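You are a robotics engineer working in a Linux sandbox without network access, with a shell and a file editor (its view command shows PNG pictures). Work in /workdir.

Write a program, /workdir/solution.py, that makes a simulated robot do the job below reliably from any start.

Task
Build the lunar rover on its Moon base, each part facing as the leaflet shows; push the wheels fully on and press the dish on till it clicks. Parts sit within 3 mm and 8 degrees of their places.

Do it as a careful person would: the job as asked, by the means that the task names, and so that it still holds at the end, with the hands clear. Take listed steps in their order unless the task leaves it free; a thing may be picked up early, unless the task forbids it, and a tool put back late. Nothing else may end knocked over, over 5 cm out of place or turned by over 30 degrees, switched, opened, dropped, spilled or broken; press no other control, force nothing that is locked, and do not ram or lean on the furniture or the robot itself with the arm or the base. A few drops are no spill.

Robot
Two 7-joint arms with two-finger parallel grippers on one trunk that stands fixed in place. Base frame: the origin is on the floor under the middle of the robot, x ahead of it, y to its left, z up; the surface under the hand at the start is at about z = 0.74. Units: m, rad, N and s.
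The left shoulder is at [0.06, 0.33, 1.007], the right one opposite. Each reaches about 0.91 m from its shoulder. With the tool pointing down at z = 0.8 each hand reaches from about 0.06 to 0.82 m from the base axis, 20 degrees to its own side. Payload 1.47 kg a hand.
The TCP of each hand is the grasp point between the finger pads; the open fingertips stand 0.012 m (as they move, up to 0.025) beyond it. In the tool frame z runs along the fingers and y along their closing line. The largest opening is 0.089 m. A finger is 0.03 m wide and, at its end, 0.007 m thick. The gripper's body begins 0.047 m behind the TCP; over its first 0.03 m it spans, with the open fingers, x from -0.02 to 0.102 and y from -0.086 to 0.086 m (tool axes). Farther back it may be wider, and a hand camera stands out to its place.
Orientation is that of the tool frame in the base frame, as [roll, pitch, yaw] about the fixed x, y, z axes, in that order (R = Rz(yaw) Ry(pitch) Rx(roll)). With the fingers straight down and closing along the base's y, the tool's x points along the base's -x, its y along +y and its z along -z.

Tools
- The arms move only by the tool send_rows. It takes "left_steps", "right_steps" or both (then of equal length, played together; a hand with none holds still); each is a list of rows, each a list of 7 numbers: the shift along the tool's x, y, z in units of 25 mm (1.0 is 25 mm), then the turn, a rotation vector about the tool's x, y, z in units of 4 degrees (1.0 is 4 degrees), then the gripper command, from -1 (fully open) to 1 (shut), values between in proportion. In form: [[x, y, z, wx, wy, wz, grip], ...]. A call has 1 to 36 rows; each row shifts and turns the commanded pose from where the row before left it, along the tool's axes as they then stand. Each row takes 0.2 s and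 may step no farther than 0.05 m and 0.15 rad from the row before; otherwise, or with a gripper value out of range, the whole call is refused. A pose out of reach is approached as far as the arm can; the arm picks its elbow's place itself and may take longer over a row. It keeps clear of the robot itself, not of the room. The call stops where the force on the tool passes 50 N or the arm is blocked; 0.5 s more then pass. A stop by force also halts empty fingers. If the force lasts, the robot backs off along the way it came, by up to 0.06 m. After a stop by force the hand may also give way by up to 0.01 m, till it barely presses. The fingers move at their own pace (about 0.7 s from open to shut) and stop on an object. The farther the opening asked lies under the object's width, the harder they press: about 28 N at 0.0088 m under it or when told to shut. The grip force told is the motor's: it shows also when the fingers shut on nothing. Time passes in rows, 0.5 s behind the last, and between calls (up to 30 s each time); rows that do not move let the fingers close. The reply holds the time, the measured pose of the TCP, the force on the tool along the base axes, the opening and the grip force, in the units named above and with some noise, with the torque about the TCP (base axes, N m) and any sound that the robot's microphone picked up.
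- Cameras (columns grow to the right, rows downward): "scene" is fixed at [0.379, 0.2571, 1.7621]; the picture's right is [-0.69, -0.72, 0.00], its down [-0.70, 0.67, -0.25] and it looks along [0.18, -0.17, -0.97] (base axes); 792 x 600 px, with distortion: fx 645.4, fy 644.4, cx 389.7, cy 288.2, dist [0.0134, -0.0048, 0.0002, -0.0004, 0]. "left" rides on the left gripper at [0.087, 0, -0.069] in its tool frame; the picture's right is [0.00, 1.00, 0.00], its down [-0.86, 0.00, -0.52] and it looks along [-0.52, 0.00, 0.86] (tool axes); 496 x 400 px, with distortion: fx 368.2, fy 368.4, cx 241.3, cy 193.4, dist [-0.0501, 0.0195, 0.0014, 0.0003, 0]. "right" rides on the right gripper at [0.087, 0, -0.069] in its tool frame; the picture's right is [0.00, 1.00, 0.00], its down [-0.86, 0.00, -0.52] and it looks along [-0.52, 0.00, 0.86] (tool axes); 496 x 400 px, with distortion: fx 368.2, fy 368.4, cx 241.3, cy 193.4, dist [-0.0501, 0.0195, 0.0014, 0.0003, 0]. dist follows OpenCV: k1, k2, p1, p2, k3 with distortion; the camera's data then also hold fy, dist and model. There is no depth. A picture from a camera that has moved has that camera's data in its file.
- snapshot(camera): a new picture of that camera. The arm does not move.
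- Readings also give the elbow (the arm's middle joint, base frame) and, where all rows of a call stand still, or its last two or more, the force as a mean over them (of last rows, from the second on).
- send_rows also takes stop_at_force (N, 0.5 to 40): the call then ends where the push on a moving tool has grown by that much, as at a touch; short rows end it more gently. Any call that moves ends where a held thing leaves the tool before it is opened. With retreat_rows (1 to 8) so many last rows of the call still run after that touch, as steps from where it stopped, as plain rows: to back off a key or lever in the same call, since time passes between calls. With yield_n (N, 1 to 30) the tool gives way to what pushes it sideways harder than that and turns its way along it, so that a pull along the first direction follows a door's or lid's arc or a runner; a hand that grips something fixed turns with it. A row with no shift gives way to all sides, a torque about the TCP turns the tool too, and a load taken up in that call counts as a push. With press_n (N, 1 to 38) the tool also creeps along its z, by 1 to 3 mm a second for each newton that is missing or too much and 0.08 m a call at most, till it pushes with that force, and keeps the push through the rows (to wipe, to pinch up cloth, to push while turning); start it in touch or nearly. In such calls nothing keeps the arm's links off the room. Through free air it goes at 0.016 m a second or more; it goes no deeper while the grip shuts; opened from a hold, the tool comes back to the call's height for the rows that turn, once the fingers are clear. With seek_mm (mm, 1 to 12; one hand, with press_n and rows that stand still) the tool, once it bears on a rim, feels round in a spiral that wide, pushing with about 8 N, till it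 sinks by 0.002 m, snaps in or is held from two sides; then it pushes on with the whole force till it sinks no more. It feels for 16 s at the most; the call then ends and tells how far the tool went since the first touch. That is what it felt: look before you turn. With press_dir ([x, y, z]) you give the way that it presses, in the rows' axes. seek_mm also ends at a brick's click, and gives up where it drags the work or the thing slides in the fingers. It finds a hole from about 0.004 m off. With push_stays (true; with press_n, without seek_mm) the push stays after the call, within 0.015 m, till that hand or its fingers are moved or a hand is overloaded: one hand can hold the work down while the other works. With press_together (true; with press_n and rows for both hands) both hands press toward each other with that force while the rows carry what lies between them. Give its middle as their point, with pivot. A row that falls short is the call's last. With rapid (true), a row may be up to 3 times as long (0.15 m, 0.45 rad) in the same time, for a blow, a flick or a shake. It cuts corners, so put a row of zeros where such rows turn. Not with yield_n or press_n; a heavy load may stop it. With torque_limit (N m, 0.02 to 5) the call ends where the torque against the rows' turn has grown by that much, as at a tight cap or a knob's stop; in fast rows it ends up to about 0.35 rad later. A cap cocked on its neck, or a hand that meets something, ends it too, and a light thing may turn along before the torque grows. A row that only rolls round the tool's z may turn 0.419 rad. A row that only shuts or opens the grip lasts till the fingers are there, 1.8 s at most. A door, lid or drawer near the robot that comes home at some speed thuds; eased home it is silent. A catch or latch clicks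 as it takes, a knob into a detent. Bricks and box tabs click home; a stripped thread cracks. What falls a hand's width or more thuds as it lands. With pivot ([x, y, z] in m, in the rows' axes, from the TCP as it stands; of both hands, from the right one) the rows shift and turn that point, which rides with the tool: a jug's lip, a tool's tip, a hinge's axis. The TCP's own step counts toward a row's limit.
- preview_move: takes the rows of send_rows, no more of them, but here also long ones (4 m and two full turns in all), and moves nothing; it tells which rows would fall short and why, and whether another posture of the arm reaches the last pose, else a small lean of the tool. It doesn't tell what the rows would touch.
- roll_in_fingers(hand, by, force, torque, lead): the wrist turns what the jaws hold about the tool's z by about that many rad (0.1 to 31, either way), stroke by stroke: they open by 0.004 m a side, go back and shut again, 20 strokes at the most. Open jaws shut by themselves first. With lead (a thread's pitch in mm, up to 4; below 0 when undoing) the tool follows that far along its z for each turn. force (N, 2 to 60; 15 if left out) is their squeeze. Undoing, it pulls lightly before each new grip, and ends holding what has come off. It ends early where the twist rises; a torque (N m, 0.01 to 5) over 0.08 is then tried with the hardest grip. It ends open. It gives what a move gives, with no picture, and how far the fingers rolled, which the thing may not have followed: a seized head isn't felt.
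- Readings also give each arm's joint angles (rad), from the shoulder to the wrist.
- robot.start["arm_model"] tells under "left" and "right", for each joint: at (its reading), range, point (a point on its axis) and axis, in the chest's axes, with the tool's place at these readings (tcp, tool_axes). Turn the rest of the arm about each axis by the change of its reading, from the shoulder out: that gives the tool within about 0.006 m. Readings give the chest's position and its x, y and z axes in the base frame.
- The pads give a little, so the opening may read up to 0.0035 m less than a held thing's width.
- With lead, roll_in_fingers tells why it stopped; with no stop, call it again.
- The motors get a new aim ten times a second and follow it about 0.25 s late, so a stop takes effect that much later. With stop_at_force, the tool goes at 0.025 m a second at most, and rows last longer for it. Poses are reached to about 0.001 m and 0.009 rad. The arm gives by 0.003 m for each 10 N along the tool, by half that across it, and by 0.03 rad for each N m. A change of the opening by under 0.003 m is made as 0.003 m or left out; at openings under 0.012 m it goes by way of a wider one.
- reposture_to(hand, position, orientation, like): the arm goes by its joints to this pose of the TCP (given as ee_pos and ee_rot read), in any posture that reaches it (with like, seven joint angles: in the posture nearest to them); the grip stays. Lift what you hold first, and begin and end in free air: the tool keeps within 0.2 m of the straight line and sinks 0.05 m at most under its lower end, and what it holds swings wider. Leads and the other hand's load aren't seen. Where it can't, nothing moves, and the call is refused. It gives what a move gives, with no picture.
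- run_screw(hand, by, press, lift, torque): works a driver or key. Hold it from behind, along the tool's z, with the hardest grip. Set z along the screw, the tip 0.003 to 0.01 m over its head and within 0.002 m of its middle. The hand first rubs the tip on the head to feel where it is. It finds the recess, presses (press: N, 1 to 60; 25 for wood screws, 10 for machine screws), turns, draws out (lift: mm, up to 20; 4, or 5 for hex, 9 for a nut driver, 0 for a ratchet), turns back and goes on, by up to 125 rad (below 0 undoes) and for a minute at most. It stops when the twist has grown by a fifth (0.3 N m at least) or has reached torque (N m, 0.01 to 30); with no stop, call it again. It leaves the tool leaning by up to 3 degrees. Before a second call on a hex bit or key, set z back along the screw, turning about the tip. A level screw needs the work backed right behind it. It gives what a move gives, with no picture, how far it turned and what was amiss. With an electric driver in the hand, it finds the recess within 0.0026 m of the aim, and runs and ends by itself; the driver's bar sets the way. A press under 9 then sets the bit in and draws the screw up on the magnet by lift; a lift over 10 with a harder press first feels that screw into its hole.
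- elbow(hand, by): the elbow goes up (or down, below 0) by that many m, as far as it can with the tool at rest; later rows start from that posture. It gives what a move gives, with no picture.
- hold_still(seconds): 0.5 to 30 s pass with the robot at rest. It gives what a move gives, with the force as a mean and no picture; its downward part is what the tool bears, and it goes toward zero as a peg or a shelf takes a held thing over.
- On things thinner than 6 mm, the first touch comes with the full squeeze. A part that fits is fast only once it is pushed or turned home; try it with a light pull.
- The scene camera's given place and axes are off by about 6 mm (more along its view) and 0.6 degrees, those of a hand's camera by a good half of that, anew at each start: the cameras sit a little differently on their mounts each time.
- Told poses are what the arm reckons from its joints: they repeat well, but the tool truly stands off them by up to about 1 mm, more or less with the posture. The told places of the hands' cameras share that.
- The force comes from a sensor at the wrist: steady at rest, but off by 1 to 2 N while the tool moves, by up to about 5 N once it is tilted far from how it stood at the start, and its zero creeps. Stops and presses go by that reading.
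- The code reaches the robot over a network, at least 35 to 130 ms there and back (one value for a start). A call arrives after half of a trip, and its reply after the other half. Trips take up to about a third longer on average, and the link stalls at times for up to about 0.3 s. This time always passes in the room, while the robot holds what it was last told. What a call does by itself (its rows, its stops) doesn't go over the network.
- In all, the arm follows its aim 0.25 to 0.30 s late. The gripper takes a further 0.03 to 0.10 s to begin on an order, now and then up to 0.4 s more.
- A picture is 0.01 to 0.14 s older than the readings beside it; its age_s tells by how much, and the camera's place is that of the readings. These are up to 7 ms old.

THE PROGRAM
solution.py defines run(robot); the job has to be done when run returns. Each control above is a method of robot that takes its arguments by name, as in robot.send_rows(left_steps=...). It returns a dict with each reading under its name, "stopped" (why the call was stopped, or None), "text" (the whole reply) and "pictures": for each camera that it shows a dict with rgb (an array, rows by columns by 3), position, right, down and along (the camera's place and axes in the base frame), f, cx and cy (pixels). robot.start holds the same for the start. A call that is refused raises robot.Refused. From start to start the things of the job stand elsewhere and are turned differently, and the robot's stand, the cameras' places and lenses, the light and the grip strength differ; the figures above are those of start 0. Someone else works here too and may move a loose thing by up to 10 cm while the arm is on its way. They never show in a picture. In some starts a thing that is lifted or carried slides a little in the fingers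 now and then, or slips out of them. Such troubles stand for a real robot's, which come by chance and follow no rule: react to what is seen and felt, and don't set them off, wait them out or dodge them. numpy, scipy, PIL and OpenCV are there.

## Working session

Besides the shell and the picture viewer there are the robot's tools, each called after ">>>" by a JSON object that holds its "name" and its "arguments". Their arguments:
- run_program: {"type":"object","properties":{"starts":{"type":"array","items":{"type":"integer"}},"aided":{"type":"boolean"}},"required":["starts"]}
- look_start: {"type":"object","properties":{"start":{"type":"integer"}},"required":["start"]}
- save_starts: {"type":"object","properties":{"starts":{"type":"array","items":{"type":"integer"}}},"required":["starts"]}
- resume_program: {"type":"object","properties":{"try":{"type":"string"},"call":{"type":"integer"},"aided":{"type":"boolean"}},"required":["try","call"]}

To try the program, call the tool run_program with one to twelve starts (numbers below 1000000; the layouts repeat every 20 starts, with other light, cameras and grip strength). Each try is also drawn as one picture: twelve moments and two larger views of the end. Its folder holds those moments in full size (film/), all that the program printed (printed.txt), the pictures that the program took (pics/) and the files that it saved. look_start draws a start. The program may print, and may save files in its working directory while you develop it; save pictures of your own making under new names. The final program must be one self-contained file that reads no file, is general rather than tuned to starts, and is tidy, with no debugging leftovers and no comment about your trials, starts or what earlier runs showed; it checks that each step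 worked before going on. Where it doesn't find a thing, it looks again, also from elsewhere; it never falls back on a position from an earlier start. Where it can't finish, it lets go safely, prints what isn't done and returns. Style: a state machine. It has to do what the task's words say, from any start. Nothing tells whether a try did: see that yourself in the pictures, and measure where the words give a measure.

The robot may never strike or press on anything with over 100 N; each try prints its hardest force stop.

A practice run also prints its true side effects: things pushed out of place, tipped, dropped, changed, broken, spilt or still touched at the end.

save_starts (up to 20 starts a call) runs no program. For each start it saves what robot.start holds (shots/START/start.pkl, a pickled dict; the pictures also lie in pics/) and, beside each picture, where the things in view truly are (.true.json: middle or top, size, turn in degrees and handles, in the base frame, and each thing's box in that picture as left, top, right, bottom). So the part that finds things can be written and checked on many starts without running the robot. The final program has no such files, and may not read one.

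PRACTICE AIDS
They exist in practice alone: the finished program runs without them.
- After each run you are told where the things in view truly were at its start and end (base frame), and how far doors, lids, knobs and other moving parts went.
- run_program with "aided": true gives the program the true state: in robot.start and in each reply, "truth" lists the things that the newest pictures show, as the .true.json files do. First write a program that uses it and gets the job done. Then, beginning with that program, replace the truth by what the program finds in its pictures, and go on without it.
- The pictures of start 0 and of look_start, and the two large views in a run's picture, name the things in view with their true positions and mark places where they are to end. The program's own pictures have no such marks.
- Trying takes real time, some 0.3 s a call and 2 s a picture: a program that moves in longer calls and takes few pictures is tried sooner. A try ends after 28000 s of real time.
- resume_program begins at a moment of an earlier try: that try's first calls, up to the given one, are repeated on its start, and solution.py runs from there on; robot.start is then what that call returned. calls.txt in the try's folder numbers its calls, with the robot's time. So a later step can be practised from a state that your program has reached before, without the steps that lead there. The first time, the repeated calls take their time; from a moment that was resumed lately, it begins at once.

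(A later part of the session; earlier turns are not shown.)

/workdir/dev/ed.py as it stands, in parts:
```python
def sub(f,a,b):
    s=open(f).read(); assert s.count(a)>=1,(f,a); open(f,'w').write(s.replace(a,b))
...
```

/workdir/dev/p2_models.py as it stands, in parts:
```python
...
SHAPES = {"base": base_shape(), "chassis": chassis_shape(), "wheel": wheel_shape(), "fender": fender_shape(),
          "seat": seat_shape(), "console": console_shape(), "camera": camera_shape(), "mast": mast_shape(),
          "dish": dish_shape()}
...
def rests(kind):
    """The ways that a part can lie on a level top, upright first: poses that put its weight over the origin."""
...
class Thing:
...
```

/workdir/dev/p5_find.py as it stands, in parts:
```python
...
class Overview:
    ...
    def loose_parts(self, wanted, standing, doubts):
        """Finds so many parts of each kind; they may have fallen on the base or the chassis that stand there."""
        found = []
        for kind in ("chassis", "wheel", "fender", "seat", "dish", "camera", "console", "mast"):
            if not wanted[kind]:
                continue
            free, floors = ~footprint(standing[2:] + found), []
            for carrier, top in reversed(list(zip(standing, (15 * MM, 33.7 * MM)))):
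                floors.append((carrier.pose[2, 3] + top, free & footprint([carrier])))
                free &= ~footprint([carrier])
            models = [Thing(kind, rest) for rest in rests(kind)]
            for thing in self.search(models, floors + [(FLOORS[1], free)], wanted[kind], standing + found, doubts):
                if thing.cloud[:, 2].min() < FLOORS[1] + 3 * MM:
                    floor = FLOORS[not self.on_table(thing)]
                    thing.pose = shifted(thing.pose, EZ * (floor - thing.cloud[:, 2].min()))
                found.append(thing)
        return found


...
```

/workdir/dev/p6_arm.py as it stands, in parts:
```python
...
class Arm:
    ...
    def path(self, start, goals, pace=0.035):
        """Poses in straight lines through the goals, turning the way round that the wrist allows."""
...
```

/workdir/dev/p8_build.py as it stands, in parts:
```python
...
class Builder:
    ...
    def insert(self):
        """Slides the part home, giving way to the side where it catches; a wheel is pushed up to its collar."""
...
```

View /workdir/pics/m.png

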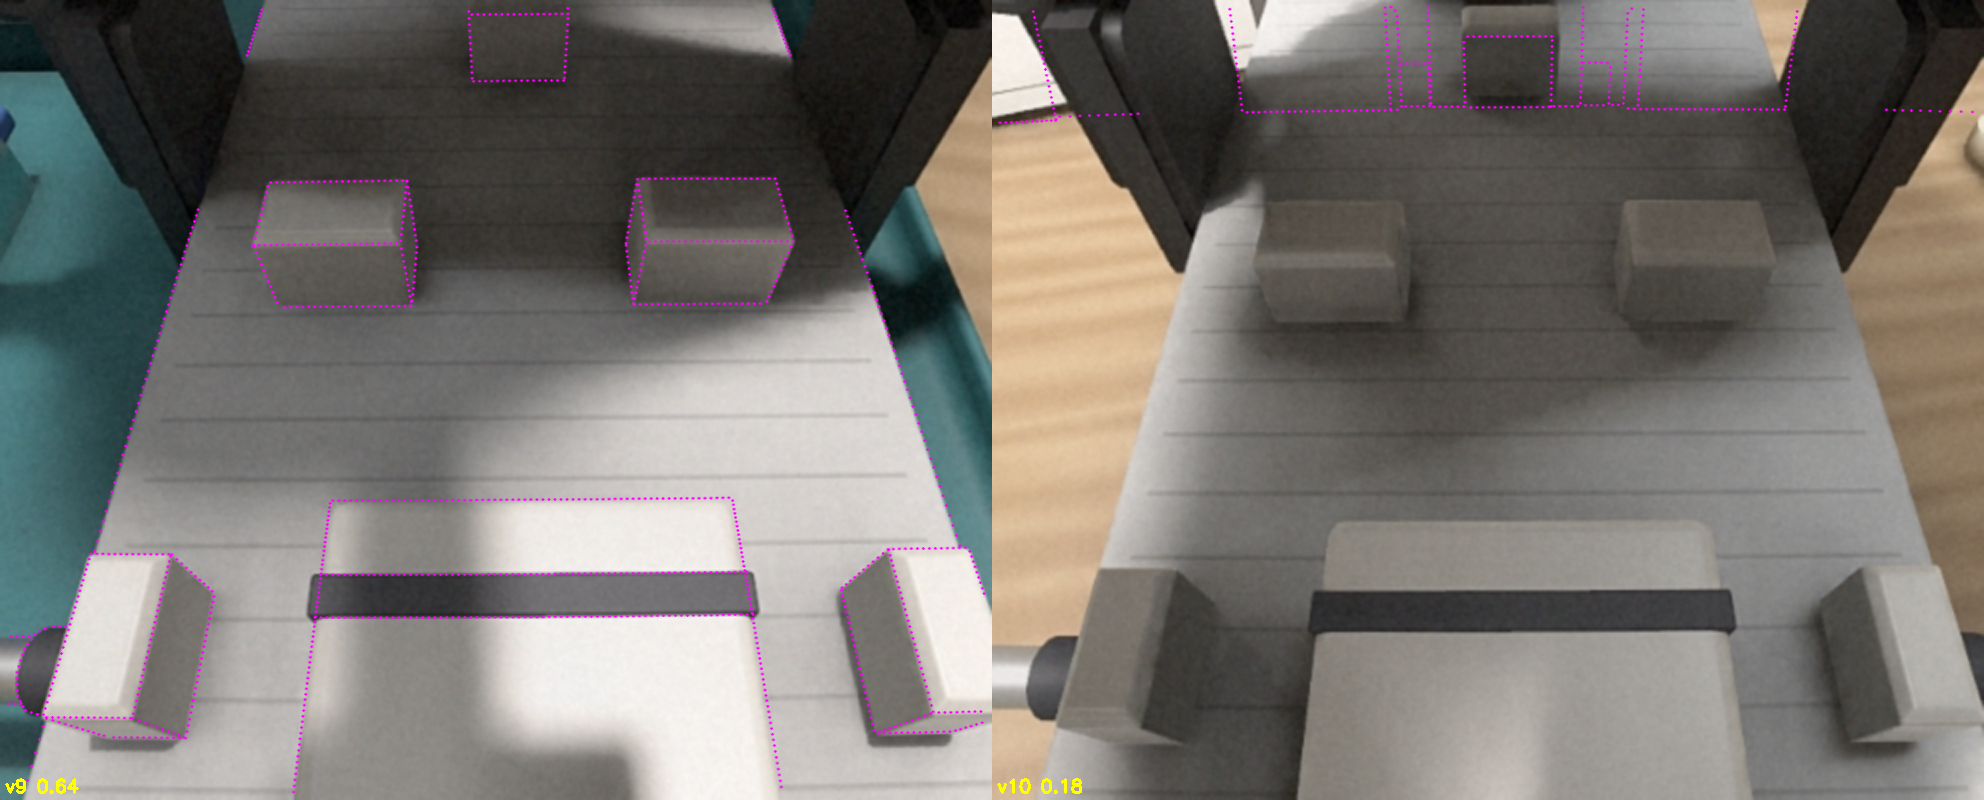

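```bash
cd /workdir; for s in 221 232 ; do echo == $s; grep -v "^   #" runs/019_start$s/dev.txt | cut -c1-170 | sed -n 1,75p; done
```

```text
== 221
#0 t0 r0 SURVEY chassis 
   base [585.6  31.2 740. ] [  -0.    -0.  -104.7] chas(566,373,770) whee(494,-241,771) whee(494,-291,771) whee(494,-142,771) whee(494,-191,771) fend(583,-217,758)! fend(
#43 t0 r114 CHOOSE chassis 
#43 t0 r114 APPROACH chassis left [573. 372. 744.] cost 1.1 w85 lean 0/0 roll 169/195
   v8 closer chassis score 0.61 moved [-1.3  2.5 -0.4] [ 0.2 -0.1  0. ]
#53 t0 r141 GRASP chassis 
   v9 grasp sup 0.59 moved [-0.4  0.   0. ] [0.1 0.1 0.2]
#60 t0 r153 CARRY chassis 
#70 t104 r175 ALIGN chassis 
   v10 measure_held sup 0.54 moved [0.1 0.  0.1] [-0.   0.1 -0.1]
   v11 measure_host sup 0.58 moved [ 0.8  3.  -0. ] [ 0.   0.1 -0.5]
   v11 measure_host sup 0.51 moved [-1.5  1.9 -0.1] [ 0.1  0.1 -0.6]
   v12 measure_held sup 0.55 moved [0.1 0.  0.2] [-0.   0.2 -0. ]
   v13 measure_host sup 0.56 moved [ 1.3  3.3 -0. ] [ 0.1  0.  -0.5]
   v13 measure_host sup 0.54 moved [ 0.7  2.9 -0. ] [ 0.   0.1 -0.5]
#81 t119 r204 INSERT chassis 
#93 t131 r222 RELEASE chassis off [1.3 2.7 3. ] [ 0.1 -0.  -0.2]
   v14 release sup 0.61 moved [ 1.1  3.  -0.1] [ 0.2 -0.2 -0.3]
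   judge chassis short -0.1 aside 3.0 turn 0.4 sup 0.61 False
!! SETBACK doesn't seem to sit right
#98 t0 r229 INSPECT chassis 
   v15 inspect sup 0.55 moved [ 1.9  1.9 -0.1] [-0.  -0.  -0.1]
   v16 inspect sup 0.53 moved [ 3.8  2.6 -0.1] [ 0.   0.1 -0.5]
   v[15, 16] inplace chassis sup 0.67 shown 1.00 moved [-0.5  0.6 -1.2] [-0.2  0.  -0.3]
   judge chassis short -1.2 aside 0.8 turn 0.3 sup 0.67 True
#124 t0 r263 CHOOSE chassis 
#124 t0 r266 APPROACH wheel left [ 494. -142.  771.] cost 3.5 w53 lean 0/0 roll 318/97
   v17 closer wheel score 0.62 moved [ 2.9 -0.5 -0.1] [ 0.  -0.   0.4]
#140 t0 r291 GRASP wheel 
   v18 grasp sup 0.54 moved [ 0.1 -0.3 -0. ] [0.1 0.  0. ]
#145 t0 r305 CARRY wheel 
#150 t208 r323 ALIGN wheel 
   v19 measure_held sup 0.62 moved [-0.7 -0.1 -2.2] [ 0.  -1.3  0.3]
   v19 find_rover sup 0.73 moved [1.6 2.3 0. ] [ 0.  -0.  -0.3]
   v20 measure_held sup 0.52 moved [0.3 0.  0.2] [-0.1  0.6  0. ]
   v20 find_rover sup 0.64 moved [0.1 0.7 0.4] [ 0.2 -0.2  0.1]
#158 t221 r343 INSERT wheel 
#162 t229 r354 RELEASE wheel off [ 0.4 -0.4  0.6] [0.1 0.3 0.4]
   v21 find_rover sup 0.75 moved [ 0.1 -0.6  0.1] [ 0.1  0.  -0.6]
   v21 release sup 0.74 moved [-0.7 -0.3 -0.7] [ 0.3 -1.2  0.2]
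   judge wheel short 0.7 aside 0.8 turn 1.2 sup 0.74 True
#167 t0 r360 CHOOSE wheel 
#167 t0 r364 APPROACH wheel right [ 494. -291.  771.] cost 3.5 w53 lean 0/0 roll 94/328
   v22 closer wheel score 0.79 moved [ 1.1 -1.4 -0.1] [-0.   0.1 -0.2]
#179 t0 r383 GRASP wheel 
   v23 grasp sup 0.59 moved [ 0.1 -0.1 -0.3] [ 0.1  0.  -0.1]
#185 t0 r394 CARRY wheel 
#191 t271 r409 ALIGN wheel 
   v24 measure_held sup 0.72 moved [-1.  -0.  -4.9] [ 0.3 -3.2 -0. ]
   v24 find_rover sup 0.77 moved [ 1.5  1.3 -0.1] [ 0.1 -0.2 -0.3]
   v25 measure_held sup 0.63 moved [ 0.2 -0.1 -0.1] [0.4 0.2 0.1]
   v25 find_rover sup 0.67 moved [ 0.2 -0.   0.1] [ 0.1 -0.3  0.3]
#198 t284 r431 INSERT wheel 
#201 t292 r445 RELEASE wheel off [0.4 0.6 0.6] [-0.1  0.2  0.3]
   v26 find_rover sup 0.65 moved [-0.  -0.  -0.2] [ 0.4 -0.1  0.7]
   v26 release sup 0.82 moved [-0.5 -0.2 -1. ] [-0.  -0.4 -0. ]
   judge wheel short 0.5 aside 1.0 turn 0.4 sup 0.82 True
#206 t0 r451 CHOOSE wheel 
#206 t0 r456 APPROACH wheel right [ 494. -191.  771.] cost 3.5 w53 lean 0/0 roll 290/140
   v27 closer wheel score 0.82 moved [ 0.  -1.6 -0. ] [ 0.  -0.   0.1]
#213 t0 r467 GRASP wheel 
   v28 grasp sup 0.68 moved [-0.  -0.2 -0.2] [-0.1  0.   0.1]
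#220 t0 r476 CARRY wheel 
#224 t326 r488 ALIGN wheel 
   v29 measure_held sup 0.70 moved [-0.3  0.   0.6] [-0.1  0.6  0.1]
   v29 find_rover sup 0.76 moved [-1.3  0.6 -0.2] [0.1 0.2 0.2]
   v30 measure_held sup 0.62 moved [-0.5  0.1  0.6] [-0.2  0.4 -0.1]
   v30 find_rover sup 0.73 moved [0.1 0.2 0. ] [-0.   0.4 -0.1]
#231 t338 r508 INSERT wheel 
#234 t346 r522 RELEASE wheel off [-1.   0.1 -0.1] [-0.1  0.2 -0.2]
   v31 find_rover sup 0.71 moved [-0.4 -0.1 -0.1] [-0.1  0.2 -0.6]
   v31 release sup 0.72 moved [ 0.8 -0.1 -0.6] [ 0.5  0.4 -0.2]
   judge wheel short 0.8 aside 0.6 turn 0.4 sup 0.72 True
#239 t0 r529 CHOOSE wheel 
#239 t0 r530 APPROACH wheel right [ 494. -241.  771.] cost 3.5 w53 lean 0/0 roll 101/131
== 232
#0 t0 r0 SURVEY chassis 
   base [503.9  20.1 740. ] [ 0.   0.  56.9] chas(536,317,770) whee(445,-291,771) whee(445,-191,771) whee(445,-241,771) whee(444,-341,771) fend(628,-267,758)! fend(629,-1
#42 t0 r109 CHOOSE chassis 
#42 t0 r109 APPROACH chassis left [544. 317. 744.] cost 9.1 w85 lean 0/0 roll 181/2
   v8 closer chassis score 0.67 moved [-1.5  1.4 -0.4] [ 0.1 -0.   0. ]
#52 t0 r140 GRASP chassis 
   v9 grasp sup 0.65 moved [-0.  -0.   0.1] [ 0.2 -0.2  0.1]
#57 t0 r151 CARRY chassis 
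#67 t104 r176 ALIGN chassis 
   v10 measure_held sup 0.64 moved [-0. -0.  0.] [ 0.2 -0.   0. ]
   v11 measure_host sup 0.53 moved [-0. -0.  0.] [-0.  -0.   0.1]
   v11 measure_host sup 0.58 moved [ 2.4 -0.3 -0. ] [ 0.1 -0.  -0.1]
   v12 measure_held sup 0.63 moved [-0.  -0.   0.1] [0.2 0.  0. ]
   v13 measure_host sup 0.51 moved [-0.1 -0.   0. ] [-0.   0.   0.1]
   v13 measure_host sup 0.52 moved [ 0.  -0.1 -0. ] [0.1 0.  0.1]
#78 t121 r209 INSERT chassis 
#90 t132 r227 RELEASE chassis off [-1.5  0.2  0.4] [ 0.1 -0.2 -0.1]
   v14 release sup 0.67 moved [-2.1  0.   0.2] [0.1 0.2 0. ]
   judge chassis short 0.2 aside 2.0 turn 0.2 sup 0.67 True
#95 t0 r234 CHOOSE chassis 
#95 t0 r237 APPROACH wheel left [ 445. -191.  771.] cost 3.5 w53 lean 0/0 roll 324/84
   v15 closer wheel score 0.58 moved [ 1.2  0.2 -0. ] [-0.   0.1 -0.3]
#106 t0 r261 GRASP wheel 
   v16 grasp sup 0.62 moved [ 0.  -0.  -0.3] [ 0.1 -0.   0.1]
#111 t0 r274 CARRY wheel 
#116 t176 r288 ALIGN wheel 
   v17 measure_held sup 0.73 moved [-0.9  0.  -5.4] [-0.3 -3.5 -0. ]
   v17 find_rover sup 0.80 moved [-2.4 -0.2  0. ] [0. 0. 0.]
!! SETBACK slid in the fingers
#118 t0 r291 CARRY wheel 
#121 t181 r296 ALIGN wheel 
   v18 measure_held sup 0.71 moved [-0.   0.1  0. ] [-0.3 -0.  -0. ]
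   v18 find_rover sup 0.81 moved [-0.1  0.   0.1] [ 0.1  0.  -0. ]
   v19 measure_held sup 0.58 moved [0.2 0.1 0. ] [-0.3  0.2  0. ]
   v19 find_rover sup 0.73 moved [ 0.2 -0.   0.3] [ 0.2  0.1 -0. ]
#129 t194 r319 INSERT wheel 
#132 t202 r331 RELEASE wheel off [-0.2 -0.5 -0.3] [-0.1  0.2 -0.2]
   v20 find_rover sup 0.78 moved [0.1 0.1 0. ] [0.1 0.  0.8]
   v20 release sup 0.77 moved [ 0.4  0.  -0.4] [ 1.2  1.2 -0. ]
   judge wheel short 0.4 aside 0.5 turn 1.2 sup 0.77 True
#137 t0 r338 CHOOSE wheel 
#137 t0 r340 APPROACH wheel right [ 445. -241.  771.] cost 3.5 w53 lean 0/0 roll 102/337
   v21 closer wheel score 0.70 moved [ 0.5 -0.4 -0. ] [-0.   0.   0.1]
#149 t0 r357 GRASP wheel 
   v22 grasp sup 0.66 moved [-0.1  0.1 -0. ] [ 0.2 -0.  -0.1]
#154 t0 r368 CARRY wheel 
#159 t240 r383 ALIGN wheel 
   v23 measure_held sup 0.77 moved [-0.2 -0.   0.4] [ 0.1  0.3 -0.1]
   v23 find_rover sup 0.78 moved [ 0.4 -1.  -0. ] [-0.   0.1  0.2]
   v24 measure_held sup 0.66 moved [-0.1  0.   0.4] [-0.   0.6 -0. ]
   v24 find_rover sup 0.70 moved [ 0.4 -0.   0.1] [-0.1  0.  -0.2]
#168 t255 r409 INSERT wheel 
#172 t263 r423 RELEASE wheel off [ 1.8  0.2 -1. ] [-0.  -0.1 -0.1]
   v25 find_rover sup 0.68 moved [-0.6  0.6  0.2] [-0.  -0.1 -0.9]
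   v25 release sup 0.83 moved [0.1 0.1 0.3] [-0.2  0.6 -0.1]
   judge wheel short 0.1 aside 0.3 turn 0.6 sup 0.83 True
#177 t0 r429 CHOOSE wheel 
#177 t0 r430 APPROACH wheel right [ 444. -341.  771.] cost 3.5 w53 lean 0/0 roll 270/152
   v26 closer wheel score 0.72 moved [ 0.1 -0.8 -0. ] [ 0.  -0.  -0.3]
#185 t0 r440 GRASP wheel 
   v27 grasp sup 0.70 moved [ 0.  0. -0.] [-0.2 -0.   0. ]
#191 t0 r452 CARRY wheel 
#195 t292 r462 ALIGN wheel 
   v28 measure_held sup 0.72 moved [-0.1  0.   0.3] [ 0.5  0.5 -0. ]
   v28 find_rover sup 0.74 moved [ 0.7  0.5 -0.1] [ 0.1 -0.1 -0. ]
   v29 measure_held sup 0.68 moved [-0.2  0.   0.3] [ 0.4  0.3 -0. ]
   v29 find_rover sup 0.70 moved [ 0.  -0.5 -0.1] [-0.  -0.1 -0.1]
#202 t305 r484 INSERT wheel 
#208 t314 r504 RELEASE wheel off [-0.8 -0.2 -0.6] [0.1 0.2 0.2]
   v30 find_rover sup 0.70 moved [ 0.   0.3 -0.1] [0.2 0.  0.3]
   v30 release sup 0.80 moved [ 0.1 -0.1  0.4] [-0.8 -0.4  0.1]
   judge wheel short -0.1 aside 0.4 turn 0.4 sup 0.80 True
#213 t0 r514 CHOOSE wheel 
#213 t0 r515 APPROACH wheel right [ 445. -291.  771.] cost 3.5 w53 lean 0/0 roll 95/167
   v31 closer wheel score 0.75 moved [ 0.5 -0.5 -0. ] [0.  0.  0.6]
```

```bash
cd /workdir/dev; cat p3_view.py; cat stats.py
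```

```text
# ---------------------------------------------------------------- pictures

class View:
    """A hand camera's picture, with its lens and the pose of the tool that carried it."""

    def __init__(self, picture, position, opening, eye):
        self.rgb = blur(picture["rgb"], 0.6)
        self.size = np.array(self.rgb.shape[1::-1])
        self.focal = np.array([picture["f"], picture.get("fy", picture["f"])], float)
        self.centre = np.array([picture["cx"], picture["cy"]], float)
        self.dist = np.array(picture.get("dist", np.zeros(5)), float)
        axes = Rotation.from_matrix(np.array([picture["right"], picture["down"], picture["along"]], float).T)
        self.tool = frame(position, axes.as_matrix() @ MOUNT[:3, :3].T)
        self.opening, self.eye = opening, eye

    @property
    def pose(self):
        return self.tool @ MOUNT @ self.eye

    def blockers(self, things=()):
        """The triangles of the fingers and of these things, in the camera's axes."""
        to_camera = inverse(self.pose)
        return np.concatenate([apply(to_camera @ self.tool, fingers_shape(self.opening).tris)]
                              + [apply(to_camera @ thing.pose, thing.shape.tris) for thing in things])

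    def pixels(self, points):
        """Pixels of points given in the camera's axes."""
        depth = np.maximum(points[..., 2], 1e-3)
        x, y = np.clip(points[..., 0] / depth, -1.2, 1.2), np.clip(points[..., 1] / depth, -1.2, 1.2)
        k1, k2, p1, p2, k3 = self.dist
        rr = x * x + y * y
        gain = 1 + rr * (k1 + rr * (k2 + rr * k3))
        return np.stack([x * gain + 2 * p1 * x * y + p2 * (rr + 2 * x * x),
                         y * gain + p1 * (rr + 2 * y * y) + 2 * p2 * x * y], -1) * self.focal + self.centre

    def project(self, points):
        return self.pixels(apply(inverse(self.pose), points))

    def inside(self, pixels, border=3):
        return np.all((pixels >= border) & (pixels <= self.size - 1 - border), -1)

    def on_plane(self, pixels, height):
        """Where the rays of these pixels meet a level plane."""
        matrix = np.array([[self.focal[0], 0, self.centre[0]], [0, self.focal[1], self.centre[1]], [0, 0, 1]])
        flat = cv2.undistortPoints(np.array(pixels, float).reshape(-1, 1, 2), matrix, self.dist).reshape(-1, 2)
        pose = self.pose
        rays = np.c_[flat, np.ones(len(flat))] @ pose[:3, :3].T
        return pose[:3, 3] + rays * (height - pose[2, 3]) / np.minimum(rays[:, 2:], -0.05)

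    @cached_property
    def edges(self):
        """For eight directions, how clearly each pixel lies on or next to an edge across that direction."""
        gx, gy = (cv2.Sobel(self.rgb, -1, k, 1 - k, scale=1 / 8) for k in (1, 0))
        xx, xy, yy = (np.sum(a * b, 2) for a, b in ((gx, gx), (gx, gy), (gy, gy)))
        energy, heading = xx + yy, np.arctan2(2 * xy, xx - yy)
        clear = energy / (energy + (0.06 * (self.rgb.mean(2) + 40)) ** 2)
        maps = [clear * np.maximum(np.cos(heading - k * np.pi / 4), 0) ** 2 for k in range(8)]
        return np.array([blur(item, 0.8) for item in maps])

    @cached_property
    def tint(self):
        """Red and blue against green, as logarithms."""
        return np.log((self.rgb[..., ::2] + 8) / (self.rgb[..., 1:2] + 8))

    @cached_property
    def paints(self):
        """For each paint, how much each pixel looks like it."""
        red, blue, light = self.tint[..., 0], self.tint[..., 1], self.rgb.max(2)
        colour = blur(np.hypot(red + 0.03, blue - 0.03), 1)
        size = int(0.05 * self.focal[0] / max(self.pose[2, 3] - TABLE - 0.03, 0.1)) | 1
        around = cv2.morphologyEx(blur(light, 2), cv2.MORPH_CLOSE, np.ones((size, size), np.uint8))
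        dark, plain = ramp(light / (around + 1), 0.75, 0.5), ramp(colour, 0.34, 0.22)
        usual = cv2.medianBlur(np.clip(colour * 400, 0, 255).astype(np.uint8), size) / 400
        white = ramp(usual - colour, 0.01, 0.05) * plain * (1 - dark)
        orange = ramp(red + 0.12 * ramp(light, 240, 253), 0.32, 0.44)
        gold = ramp(blue, -0.48, -0.68) * ramp(red, 0.46, 0.36)
        return np.array([white, plain, dark * (1 - orange) * (1 - gold), orange, ramp(blue, 0.1, 0.22), gold],
                        np.float32)

    @cached_property
    def wood(self):
        """From 1 where the table's top shows (the commonest warm colour) to -1 where it doesn't; 0 in glare."""
        warmth = blur(self.tint[..., 0] - self.tint[..., 1], 1)
        usual = np.median(np.r_[warmth[(warmth > 0.33) & (warmth < 0.75)], 0.45])
        wood = ramp(np.abs(warmth - usual), 0.18, 0.11)
        return (wood - (1 - wood) * ramp(self.rgb[..., 0], 252, 240)).astype(np.float32)

    @cached_property
    def free(self):
        """Which pixels the fingers leave free."""
        columns, rows = np.meshgrid(*(np.arange(2, size, 4) for size in self.size))
        rays = np.c_[(np.c_[columns.ravel(), rows.ravel()] - self.centre) / self.focal, np.ones(rows.size)]
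        mask = ~hidden(rays, self.blockers()).reshape(rows.shape)
        return cv2.resize(cv2.erode(mask.astype(np.float32), np.ones((3, 3))), self.rgb.shape[1::-1])

    def shows(self, points):
        """How free the view of these points is."""
        pixels = self.project(points)
        return lookup(self.free, pixels) * self.inside(pixels)


def blur(image, sigma):
    return cv2.GaussianBlur(np.asarray(image, np.float32), (0, 0), sigma)


def ramp(values, nothing, full):
    return np.clip((values - nothing) / (full - nothing), 0, 1)


def lookup(image, pixels):
    pixels = pixels.astype(np.float32)
    return cv2.remap(image, pixels[..., 0], pixels[..., 1], cv2.INTER_LINEAR, borderMode=cv2.BORDER_REPLICATE)


class Trace:
    """Points along the edges of a shape that a view should show."""

    def __init__(self, shape, local, view, blockers, spacing=3.0):
        eye = inverse(local)[:3, 3]
        facing = np.einsum("eki,ei->ek", shape.normals, unit(eye - shape.ends.mean(1)))
        rim = (facing[:, 0] > 0) != (facing[:, 1] > 0)
        weight = np.where(rim, shape.outline, shape.crease * (facing.min(1) > 0.12))
        edges = np.flatnonzero(weight > 0)
        ends = view.pixels(apply(local, shape.ends[edges]))
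        reach = np.r_[0, np.cumsum(np.minimum(np.linalg.norm(ends[:, 1] - ends[:, 0], axis=1), 600))]
        marks = np.arange(spacing / 2, reach[-1], spacing)
        index = np.searchsorted(reach, marks) - 1
        edge, share = edges[index], (marks - reach[index]) / np.diff(reach)[index]
        way = shape.ends[edge, 1] - shape.ends[edge, 0]
        points = shape.ends[edge, 0] + way * share[:, None]
        seen = apply(local, points)
        pixels = view.pixels(seen)
        keep = view.inside(pixels) & (seen[:, 2] > 0.03)
        keep[keep] = ~hidden(seen[keep], np.r_[apply(local, shape.tris), blockers])
        self.points, self.pixels, self.weight = points[keep], pixels[keep], weight[edge[keep]]
        ahead = view.pixels(apply(local, self.points + 0.1 * MM * unit(way[keep]))) - self.pixels
        self.normal = unit(ahead[:, ::-1] * (1, -1))

    def contrast(self, view, offsets):
        """The picture's step and brightness at each offset (pixels, half a pixel apart) across each point."""
        offsets = np.r_[offsets[0] - 1, offsets[0] - 0.5, offsets, offsets[-1] + 0.5, offsets[-1] + 1]
        across = self.pixels[:, None] + offsets[None, :, None] * self.normal[:, None]
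        along = self.normal[:, None, ::-1] * (1, -1)
        colour = sum(lookup(view.rgb, across + k * along) for k in (-1.2, 0, 1.2)) / 3
        step = colour[:, 3:-1] - colour[:, 1:-3]
        return np.linalg.norm(step, axis=2), (colour[:, 4:] + colour[:, :-4]).mean(2) / 2


class Skin:
    """Points on the faces of a shape that a view should show, with their paints."""

    def __init__(self, shape, local, view, blockers):
        points, normals, paints = shape.specks
        seen = apply(local, points)
        facing, pixels = -np.sum(normals @ local[:3, :3].T * unit(seen), 1), view.pixels(seen)
        keep = facing > 0.1
        keep[keep] = ~hidden(seen[keep], apply(local, shape.tris))
        whole = keep.sum()
        keep[keep] = view.inside(pixels[keep]) & ~hidden(seen[keep], blockers)
        self.points, self.pixels, self.paints = points[keep], pixels[keep], paints[keep]
        self.shown = keep.sum() / max(whole, 1)
        share = np.bincount(self.paints, facing[keep], 6)[self.paints]
        self.weight = facing[keep] / np.sqrt(share)
        self.weight /= self.weight.sum() + 1e-9

    def scores(self, view, reach):
        return shift_scores(view.paints, self.paints, self.pixels, self.weight, reach)
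import sys,re,glob,collections,numpy as np
S=collections.defaultdict(list)
for pat in sys.argv[1:]:
  for f in sorted(glob.glob(f'/workdir/runs/{pat}*/dev.txt')):
    kind=state=''
    for l in open(f):
        m=re.match(r'#\d+ t\d+ r\d+ (\w+) (\w+)',l)
        if m: state,kind=m.groups(); continue
        m=re.match(r'\s+v\d+ closer (\w+) score ([\d.]+)',l)
        if m: S['closer',m[1]].append(float(m[2])); continue
        m=re.match(r'\s+v\d+ (\w+) sup ([\d.]+)',l)
        if m: S[m[1],kind if m[1]!='find_rover' else state].append(float(m[2])); continue
        m=re.match(r'\s+v\[.*\] inplace (\w+) sup ([\d.]+) shown ([\d.]+)',l)
        if m and float(m[3])>.2: S['inplace',m[1]].append(float(m[2]))
last=None
for k in sorted(S):
    v=np.sort(S[k])
    if k[0]!=last: print('\n'+k[0]+':',end=' '); last=k[0]
    print('%s(%d) %s..%.2f'%(k[1][:6],len(v),'/'.join('%.2f'%x for x in v[:2]),np.median(v)),end='; ')
print()
```

```bash
cd /workdir/dev; cat t_find.py; cat ed.py; cat t_plan2.py; ls ../runs | tr '\n' ' '; sed -n 1,95p p2_models.py
```

```text
from lib import *
from collections import Counter
def err(a,b): return np.linalg.norm(a.middle-b.middle),min(gap_between(a.pose@s,b.pose)[1] for s in symmetries(a.kind))
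for n in sys.argv[1:]:
    V,T=survey(n); t0=time.time(); O=Overview(V); out=[]
    base=O.search([Thing('base',np.eye(4))],[(TABLE,np.ones_like(O.table))],1,[],[])
    F=base+O.loose_parts(Counter(p.kind for p in leaflet()),base,[]); E=[]
    for t in T:
        e=min((err(c,t) for c in F if c.kind==t.kind),default=(1,0)); E.append(e)
        if e[0]>.004 or e[1]>.15: out.append('%s %.0fmm %.0fdeg'%(t.kind,e[0]*1e3,e[1]/DEG))
    print(n[-3:],len(F),len(T),'max %.1f mm %.1f deg'%tuple(np.max(E,0)/(MM,DEG)),out,len(O.spots()),'%.0fs'%(time.time()-t0))
def sub(f,a,b):
    s=open(f).read(); assert s.count(a)>=1,(f,a); open(f,'w').write(s.replace(a,b))
def between(f,a,b,new):
    s=open(f).read(); i=s.index(a); j=s.index(b,i) if b else len(s); open(f,'w').write(s[:i]+new+s[j:])
from lib import *
class R: pass
for s in map(int,sys.argv[1:]):
    r=R(); r.start=start(s); T=truth(s); b=Builder(r); t0=time.time()
    base=[t for t in T if t.kind=='base']
    if not base: print(s,'no base'); continue
    b.base=base[0]; b.extent=np.concatenate([t.cloud for t in T]); b.loose=[t for t in T if t.kind!='base']; out=[]
    while True:
        pl=next((p for p in b.places if not p.done),None)
        if not pl: break
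        alike=[p for p in b.places if p.kind==pl.kind and not p.done]; things=[t for t in b.loose if t.kind==pl.kind]
        if not things: pl.part=Thing(pl.kind,b.goal(pl)); pl.done=True; out.append(pl.kind[:3]+':--'); continue
        m,pl=max([(best_move(b.sources(things),b.targets(p)),p) for p in alike],key=lambda x:x[0].cost if x[0] else -1)
        if m:
            th=m.thing; out.append('%s:%s%.0f'%(pl.kind[:3],m.arm.name[0],m.cost))
            if pl.kind=='chassis':
                w=b.other(m.arm); tool=shifted(m.end,EZ*.0185)@m.grip.pose
                lk=lookout(w,b.base.middle,.40,45,b.room(),m.arm.balls(tool)); out.append('watch:%s'%(None if lk is None else '%.0f'%strain(w,lk[None])[0]))
        else: th=things[0]; out.append(pl.kind[:3]+':NONE')
        th.pose=b.goal(pl); b.loose.remove(th); pl.part=th; pl.done=True
    pts=[apply(b.built[0].pose,REAR_BOX),apply(b.built[-1].pose,DISH_KNOB)]
    res=[(best_pair(a,pts,b.room()),a) for a in (b.arms,b.arms[::-1])]
    (c,tools),a=min(res,key=lambda x:x[0][0])
    lk=[lookout(x,b.base.middle+EZ*.04,.3,42,b.room(),roll=70*DEG) for x in b.arms]
    print(s,(b.base.pose[:2,3]*1e3).round(),'%.0f'%(yaw_of(b.base.pose)/DEG),' '.join(out),'| press %.0f'%c,a[0].name[0],'| insp',[l is not None for l in lk],'%.0fs'%(time.time()-t0),flush=True)
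002_start19 003_start12 004_start12 005_start12 006_start12 007_start2 008_start2 009_start2 010_start2 011_start12 012_start12 013_start12 014_start12 014_start22 014_start26 014_start30 014_start33 014_start35 015_start100 015_start101 015_start102 015_start103 015_start104 015_start105 015_start106 015_start107 015_start108 015_start109 016_start202 016_start205 016_start213 016_start219 017_start202 017_start205 017_start213 017_start219 018_start219 019_start220 019_start221 019_start223 019_start225 019_start227 019_start229 019_start230 019_start232 # ---------------------------------------------------------------- the kit
# Every part has its origin under the middle of its socket; +y is the rover's rear.

def trapezoid(front_half, rear_half, front, rear, z):
    return [(-front_half, front, z), (front_half, front, z), (rear_half, rear, z), (-rear_half, rear, z)]


def base_shape():
    shape = Shape().box((-84.9, 84.9), (-124.5, 124.5), (0, 15), GREY, crease=1.0)
    shape.loft([trapezoid(16.8, 27.1, -45.8, 40.1, 15), trapezoid(16.8, 27.1, -45.8, 40.1, 31.3),
                trapezoid(13.8, 23.1, -42.4, 36.6, 31.3), trapezoid(12.4, 21.7, -41, 35.2, 29.9),
                trapezoid(12.4, 21.7, -41, 35.2, 15)], BLACK)
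    for x, y, radius in ((-66.9, 97.4, 9.7), (-18.6, 86.1, 6.6), (-18.2, 61.8, 7.5), (-34.4, 44.4, 8.6),
                         (47.2, 75.2, 9.5), (-53.2, 7.3, 6), (37.7, -52.7, 4.6), (-60.6, -90, 5.7),
                         (16.8, -106.4, 9.4)):
        shape.mark(circle(radius, 15, 2, 12) + (x, y, 0), EZ, 0.5, closed=True)
    return shape


def chassis_shape():
    shape = Shape().box((-42.4, 42.4), (-114.9, 99.9), (26.4, 33.7), GREY)
    shape.loft([trapezoid(11.5, 20.5, -40, 34, z) for z in (0, 26.4)], BLACK, crease=0, outline=0.1)
    stud, faint = (33.7, 44), {"crease": 0.4, "outline": 0.4}
    for side in (-1, 1):
        for y in (-68, 68):
            shape.lathe([(3, side * 46.2), (3, side * 65.6), (2, side * 66.6)], GREY, (0, y, 30), 0, 12, crease=0)
            shape.lathe([(3.9, side * 42.4), (3.9, side * 46.2)], BLACK, (0, y, 30), 0, 12)
            shape.box(span(side * 33, 6.8), span(y, 12.8), stud, GREY, **faint)
        shape.box(span(side * 21, 15.8), span(22, 9.8), stud, GREY, **faint)
    shape.box(span(0, 13.8), span(-20, 6.8), stud, GREY, **faint)
    shape.box(span(24, 7.9), span(-103, 7.9), stud, GREY, **faint)
    shape.lathe([(4.4, stud[0]), (4.4, stud[1])], GREY, (-24, -103, 0), 2, 12, **faint)
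    shape.box(span(0, 29.2), (-79.7, -44.6), (33.7, 51.7), GOLD)
    shape.box(span(0, 29.7), (60.3, 93.7), (33.7, 51.6), GREY, **faint)
    for y in (66.1, 69.1, 85.1, 88.1):
        shape.mark([(-15, y, 51.9), (15, y, 51.9)], EZ)
    return shape


def wheel_shape():
    shape = Shape().lathe([(18.4, -5), (18.4, -8.6), (24.5, -8.6), (26.8, -6.6), (26.8, 6.6), (24.5, 8.6),
                           (18.4, 8.6), (18.4, 5)], BLACK, axis=0, sides=36, crease=0)
    shape.lathe([(7, -8.1), (7, 8.1)], GREY, axis=0, sides=16, crease=0.2, outline=0.2)
    for side in (-1, 1):
        shape.mark(circle(18.4, side * 8.6, 0, 24), side * EX, closed=True)
        shape.mark(circle(3.1, side * 8.1, 0, 12), side * EX, closed=True)
    return shape


def fender_shape():
    shape = Shape().box(span(0, 14.7), span(0, 21.8), (0, 28.3), ORANGE)
    section = ((7.2, 29.7), (33, 29.7), (33, 32.5), (7.2, 32.5))
    return shape.loft([[(x, r * np.sin(a), r * np.cos(a) - 4.2) for x, r in section]
                       for a in np.linspace(-59.4, 59.4, 17) * DEG], ORANGE, crease=0.2)


def seat_shape():
    shape = Shape().box(span(0, 30), span(0, 26), (0, 12), GREY, crease=0.3, outline=0.4)
    shape.box(span(0, 33.5), (-16.5, 16.8), (12, 16.3), BLUE, crease=0.3)
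    shape.box(span(0, 33.3), (11.5, 16.9), (16.3, 45), BLUE, crease=0.3)
    for y in (-9.75, -7.45, 1.25, 3.55):
        shape.mark([(-16.7, y, 16.5), (16.7, y, 16.5)], EZ)
    for z in (25.15, 27.45, 35.05, 37.35):
        shape.mark([(-16.7, 11.2, z), (16.7, 11.2, z)], -EY, 0.5)
        shape.mark([(-16.7, 17.2, z), (16.7, 17.2, z)], EY, 0.5)
    return shape


def console_shape():
    shape = Shape().box(span(0, 23.7), span(0, 15.8), (0, 22.5), BLACK, crease=0.1)
    shape.box(span(0, 27.5), span(0, 15.6), (22.5, 41), BLACK, crease=0.2)
    shape.decal((0, 0, 41), (14, 8, 0.1), GREY)
    for x in (-7, 7):
        shape.mark(circle(4.8, 41, 2, 12) * (1, 0.83, 1) + (x, 2.4, 0), EZ, closed=True)
        shape.mark(circle(4.7, 7.8, 1, 12) + (x, 0, 34.2), EY, closed=True)
        shape.decal((x, 2.4, 41), (4.3, 3.6, 0.1), WHITE).decal((x, 7.8, 34.2), (4.3, 0.1, 4.3), WHITE)
    for x in (-9.2, -3.1, 3.1, 9.2):
        shape.mark(circle(2.4, 41, 2, 4) * (1, 0.83, 1) + (x, -4.8, 0), EZ, 0.5, closed=True)
    return shape


def camera_shape():
    shape = Shape().box(span(0, 17.9), span(0, 17.9), (0, 11.6), GREY)
    shape.box(span(0, 8.5), span(0, 8), (11.6, 22.4), GREY, crease=0.2, outline=0.5)
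    shape.box(span(0, 15.4), (-9.7, 13.7), (22.4, 37.4), GOLD)
    return shape.lathe([(5.6, -9.7), (5.6, -20.7)], BLACK, (0, 0, 29.9), 1, 16, crease=0.2)


def mast_shape():
    shape = Shape().lathe([(9.5, 0), (9.5, 12), (5.9, 12), (5.9, 55), (8, 55), (8, 58), (4, 58), (4, 65.2)], WHITE)
    for z in (34.3, 38):
        ring = circle(6.1, z, 2, 16)
        shape.mark(ring, unit((ring + np.roll(ring, -1, 0)) * (1, 1, 0)), 1.5, closed=True)
    return shape
```

```bash
cd /workdir/dev; python3 - <<'P'
from ed import *
sub('p5_find.py','''            models = [Thing(kind, rest) for rest in rests(kind)]
''','''            propped = [np.eye(4)] * (kind == "fender")  # its tray keeps a fender from leaning over
            models = [Thing(kind, rest) for rest in propped + rests(kind)]
''')
P
cat > /tmp/mem.py <<'P'
import resource,sys,runpy
sys.argv=sys.argv[1:]; sys.path.insert(0,'.'); runpy.run_path(sys.argv[0],run_name='__main__'); print('maxrss MB',resource.getrusage(resource.RUSAGE_SELF).ru_maxrss/1024)
P
(python3 /tmp/mem.py t_find.py 019_start221 019_start225 019_start227 015_start103 > /tmp/a.txt 2>&1 &  python3 /tmp/mem.py t_find.py 019_start229 019_start230 019_start232 015_start104 > /tmp/b.txt 2>&1; wait); cat /tmp/a.txt /tmp/b.txt; python3 -c "
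from lib import *
for k in SHAPES: print(k,[round(np.degrees(np.arccos(np.clip(r[2,2],-1,1)))) for r in rests(k)])"
```

```text
221 16 16 max 3.3 mm 1.3 deg [] 1112 25s
225 16 16 max 2.1 mm 7.2 deg [] 821 22s
227 16 16 max 3.0 mm 7.3 deg [] 972 26s
103 16 16 max 0.8 mm 0.9 deg [] 1976 24s
maxrss MB 865.46875
229 16 16 max 1.9 mm 1.7 deg [] 1116 29s
230 16 16 max 1.6 mm 7.1 deg [] 1723 23s
232 16 16 max 2.3 mm 3.5 deg [] 1286 24s
104 16 16 max 3.2 mm 0.7 deg [] 1024 25s
maxrss MB 811.5546875
base [0]
chassis [0]
wheel [0, 90]
fender [23, 36, 36, 90, 90, 90, 90, 180]
seat [0, 74, 89, 90, 90, 134]
console [0, 90, 90, 90, 90, 180]
camera [0, 64, 70, 70, 78, 93, 93, 180]
mast [0, 92, 180]
dish [0, 45, 151, 180]
```

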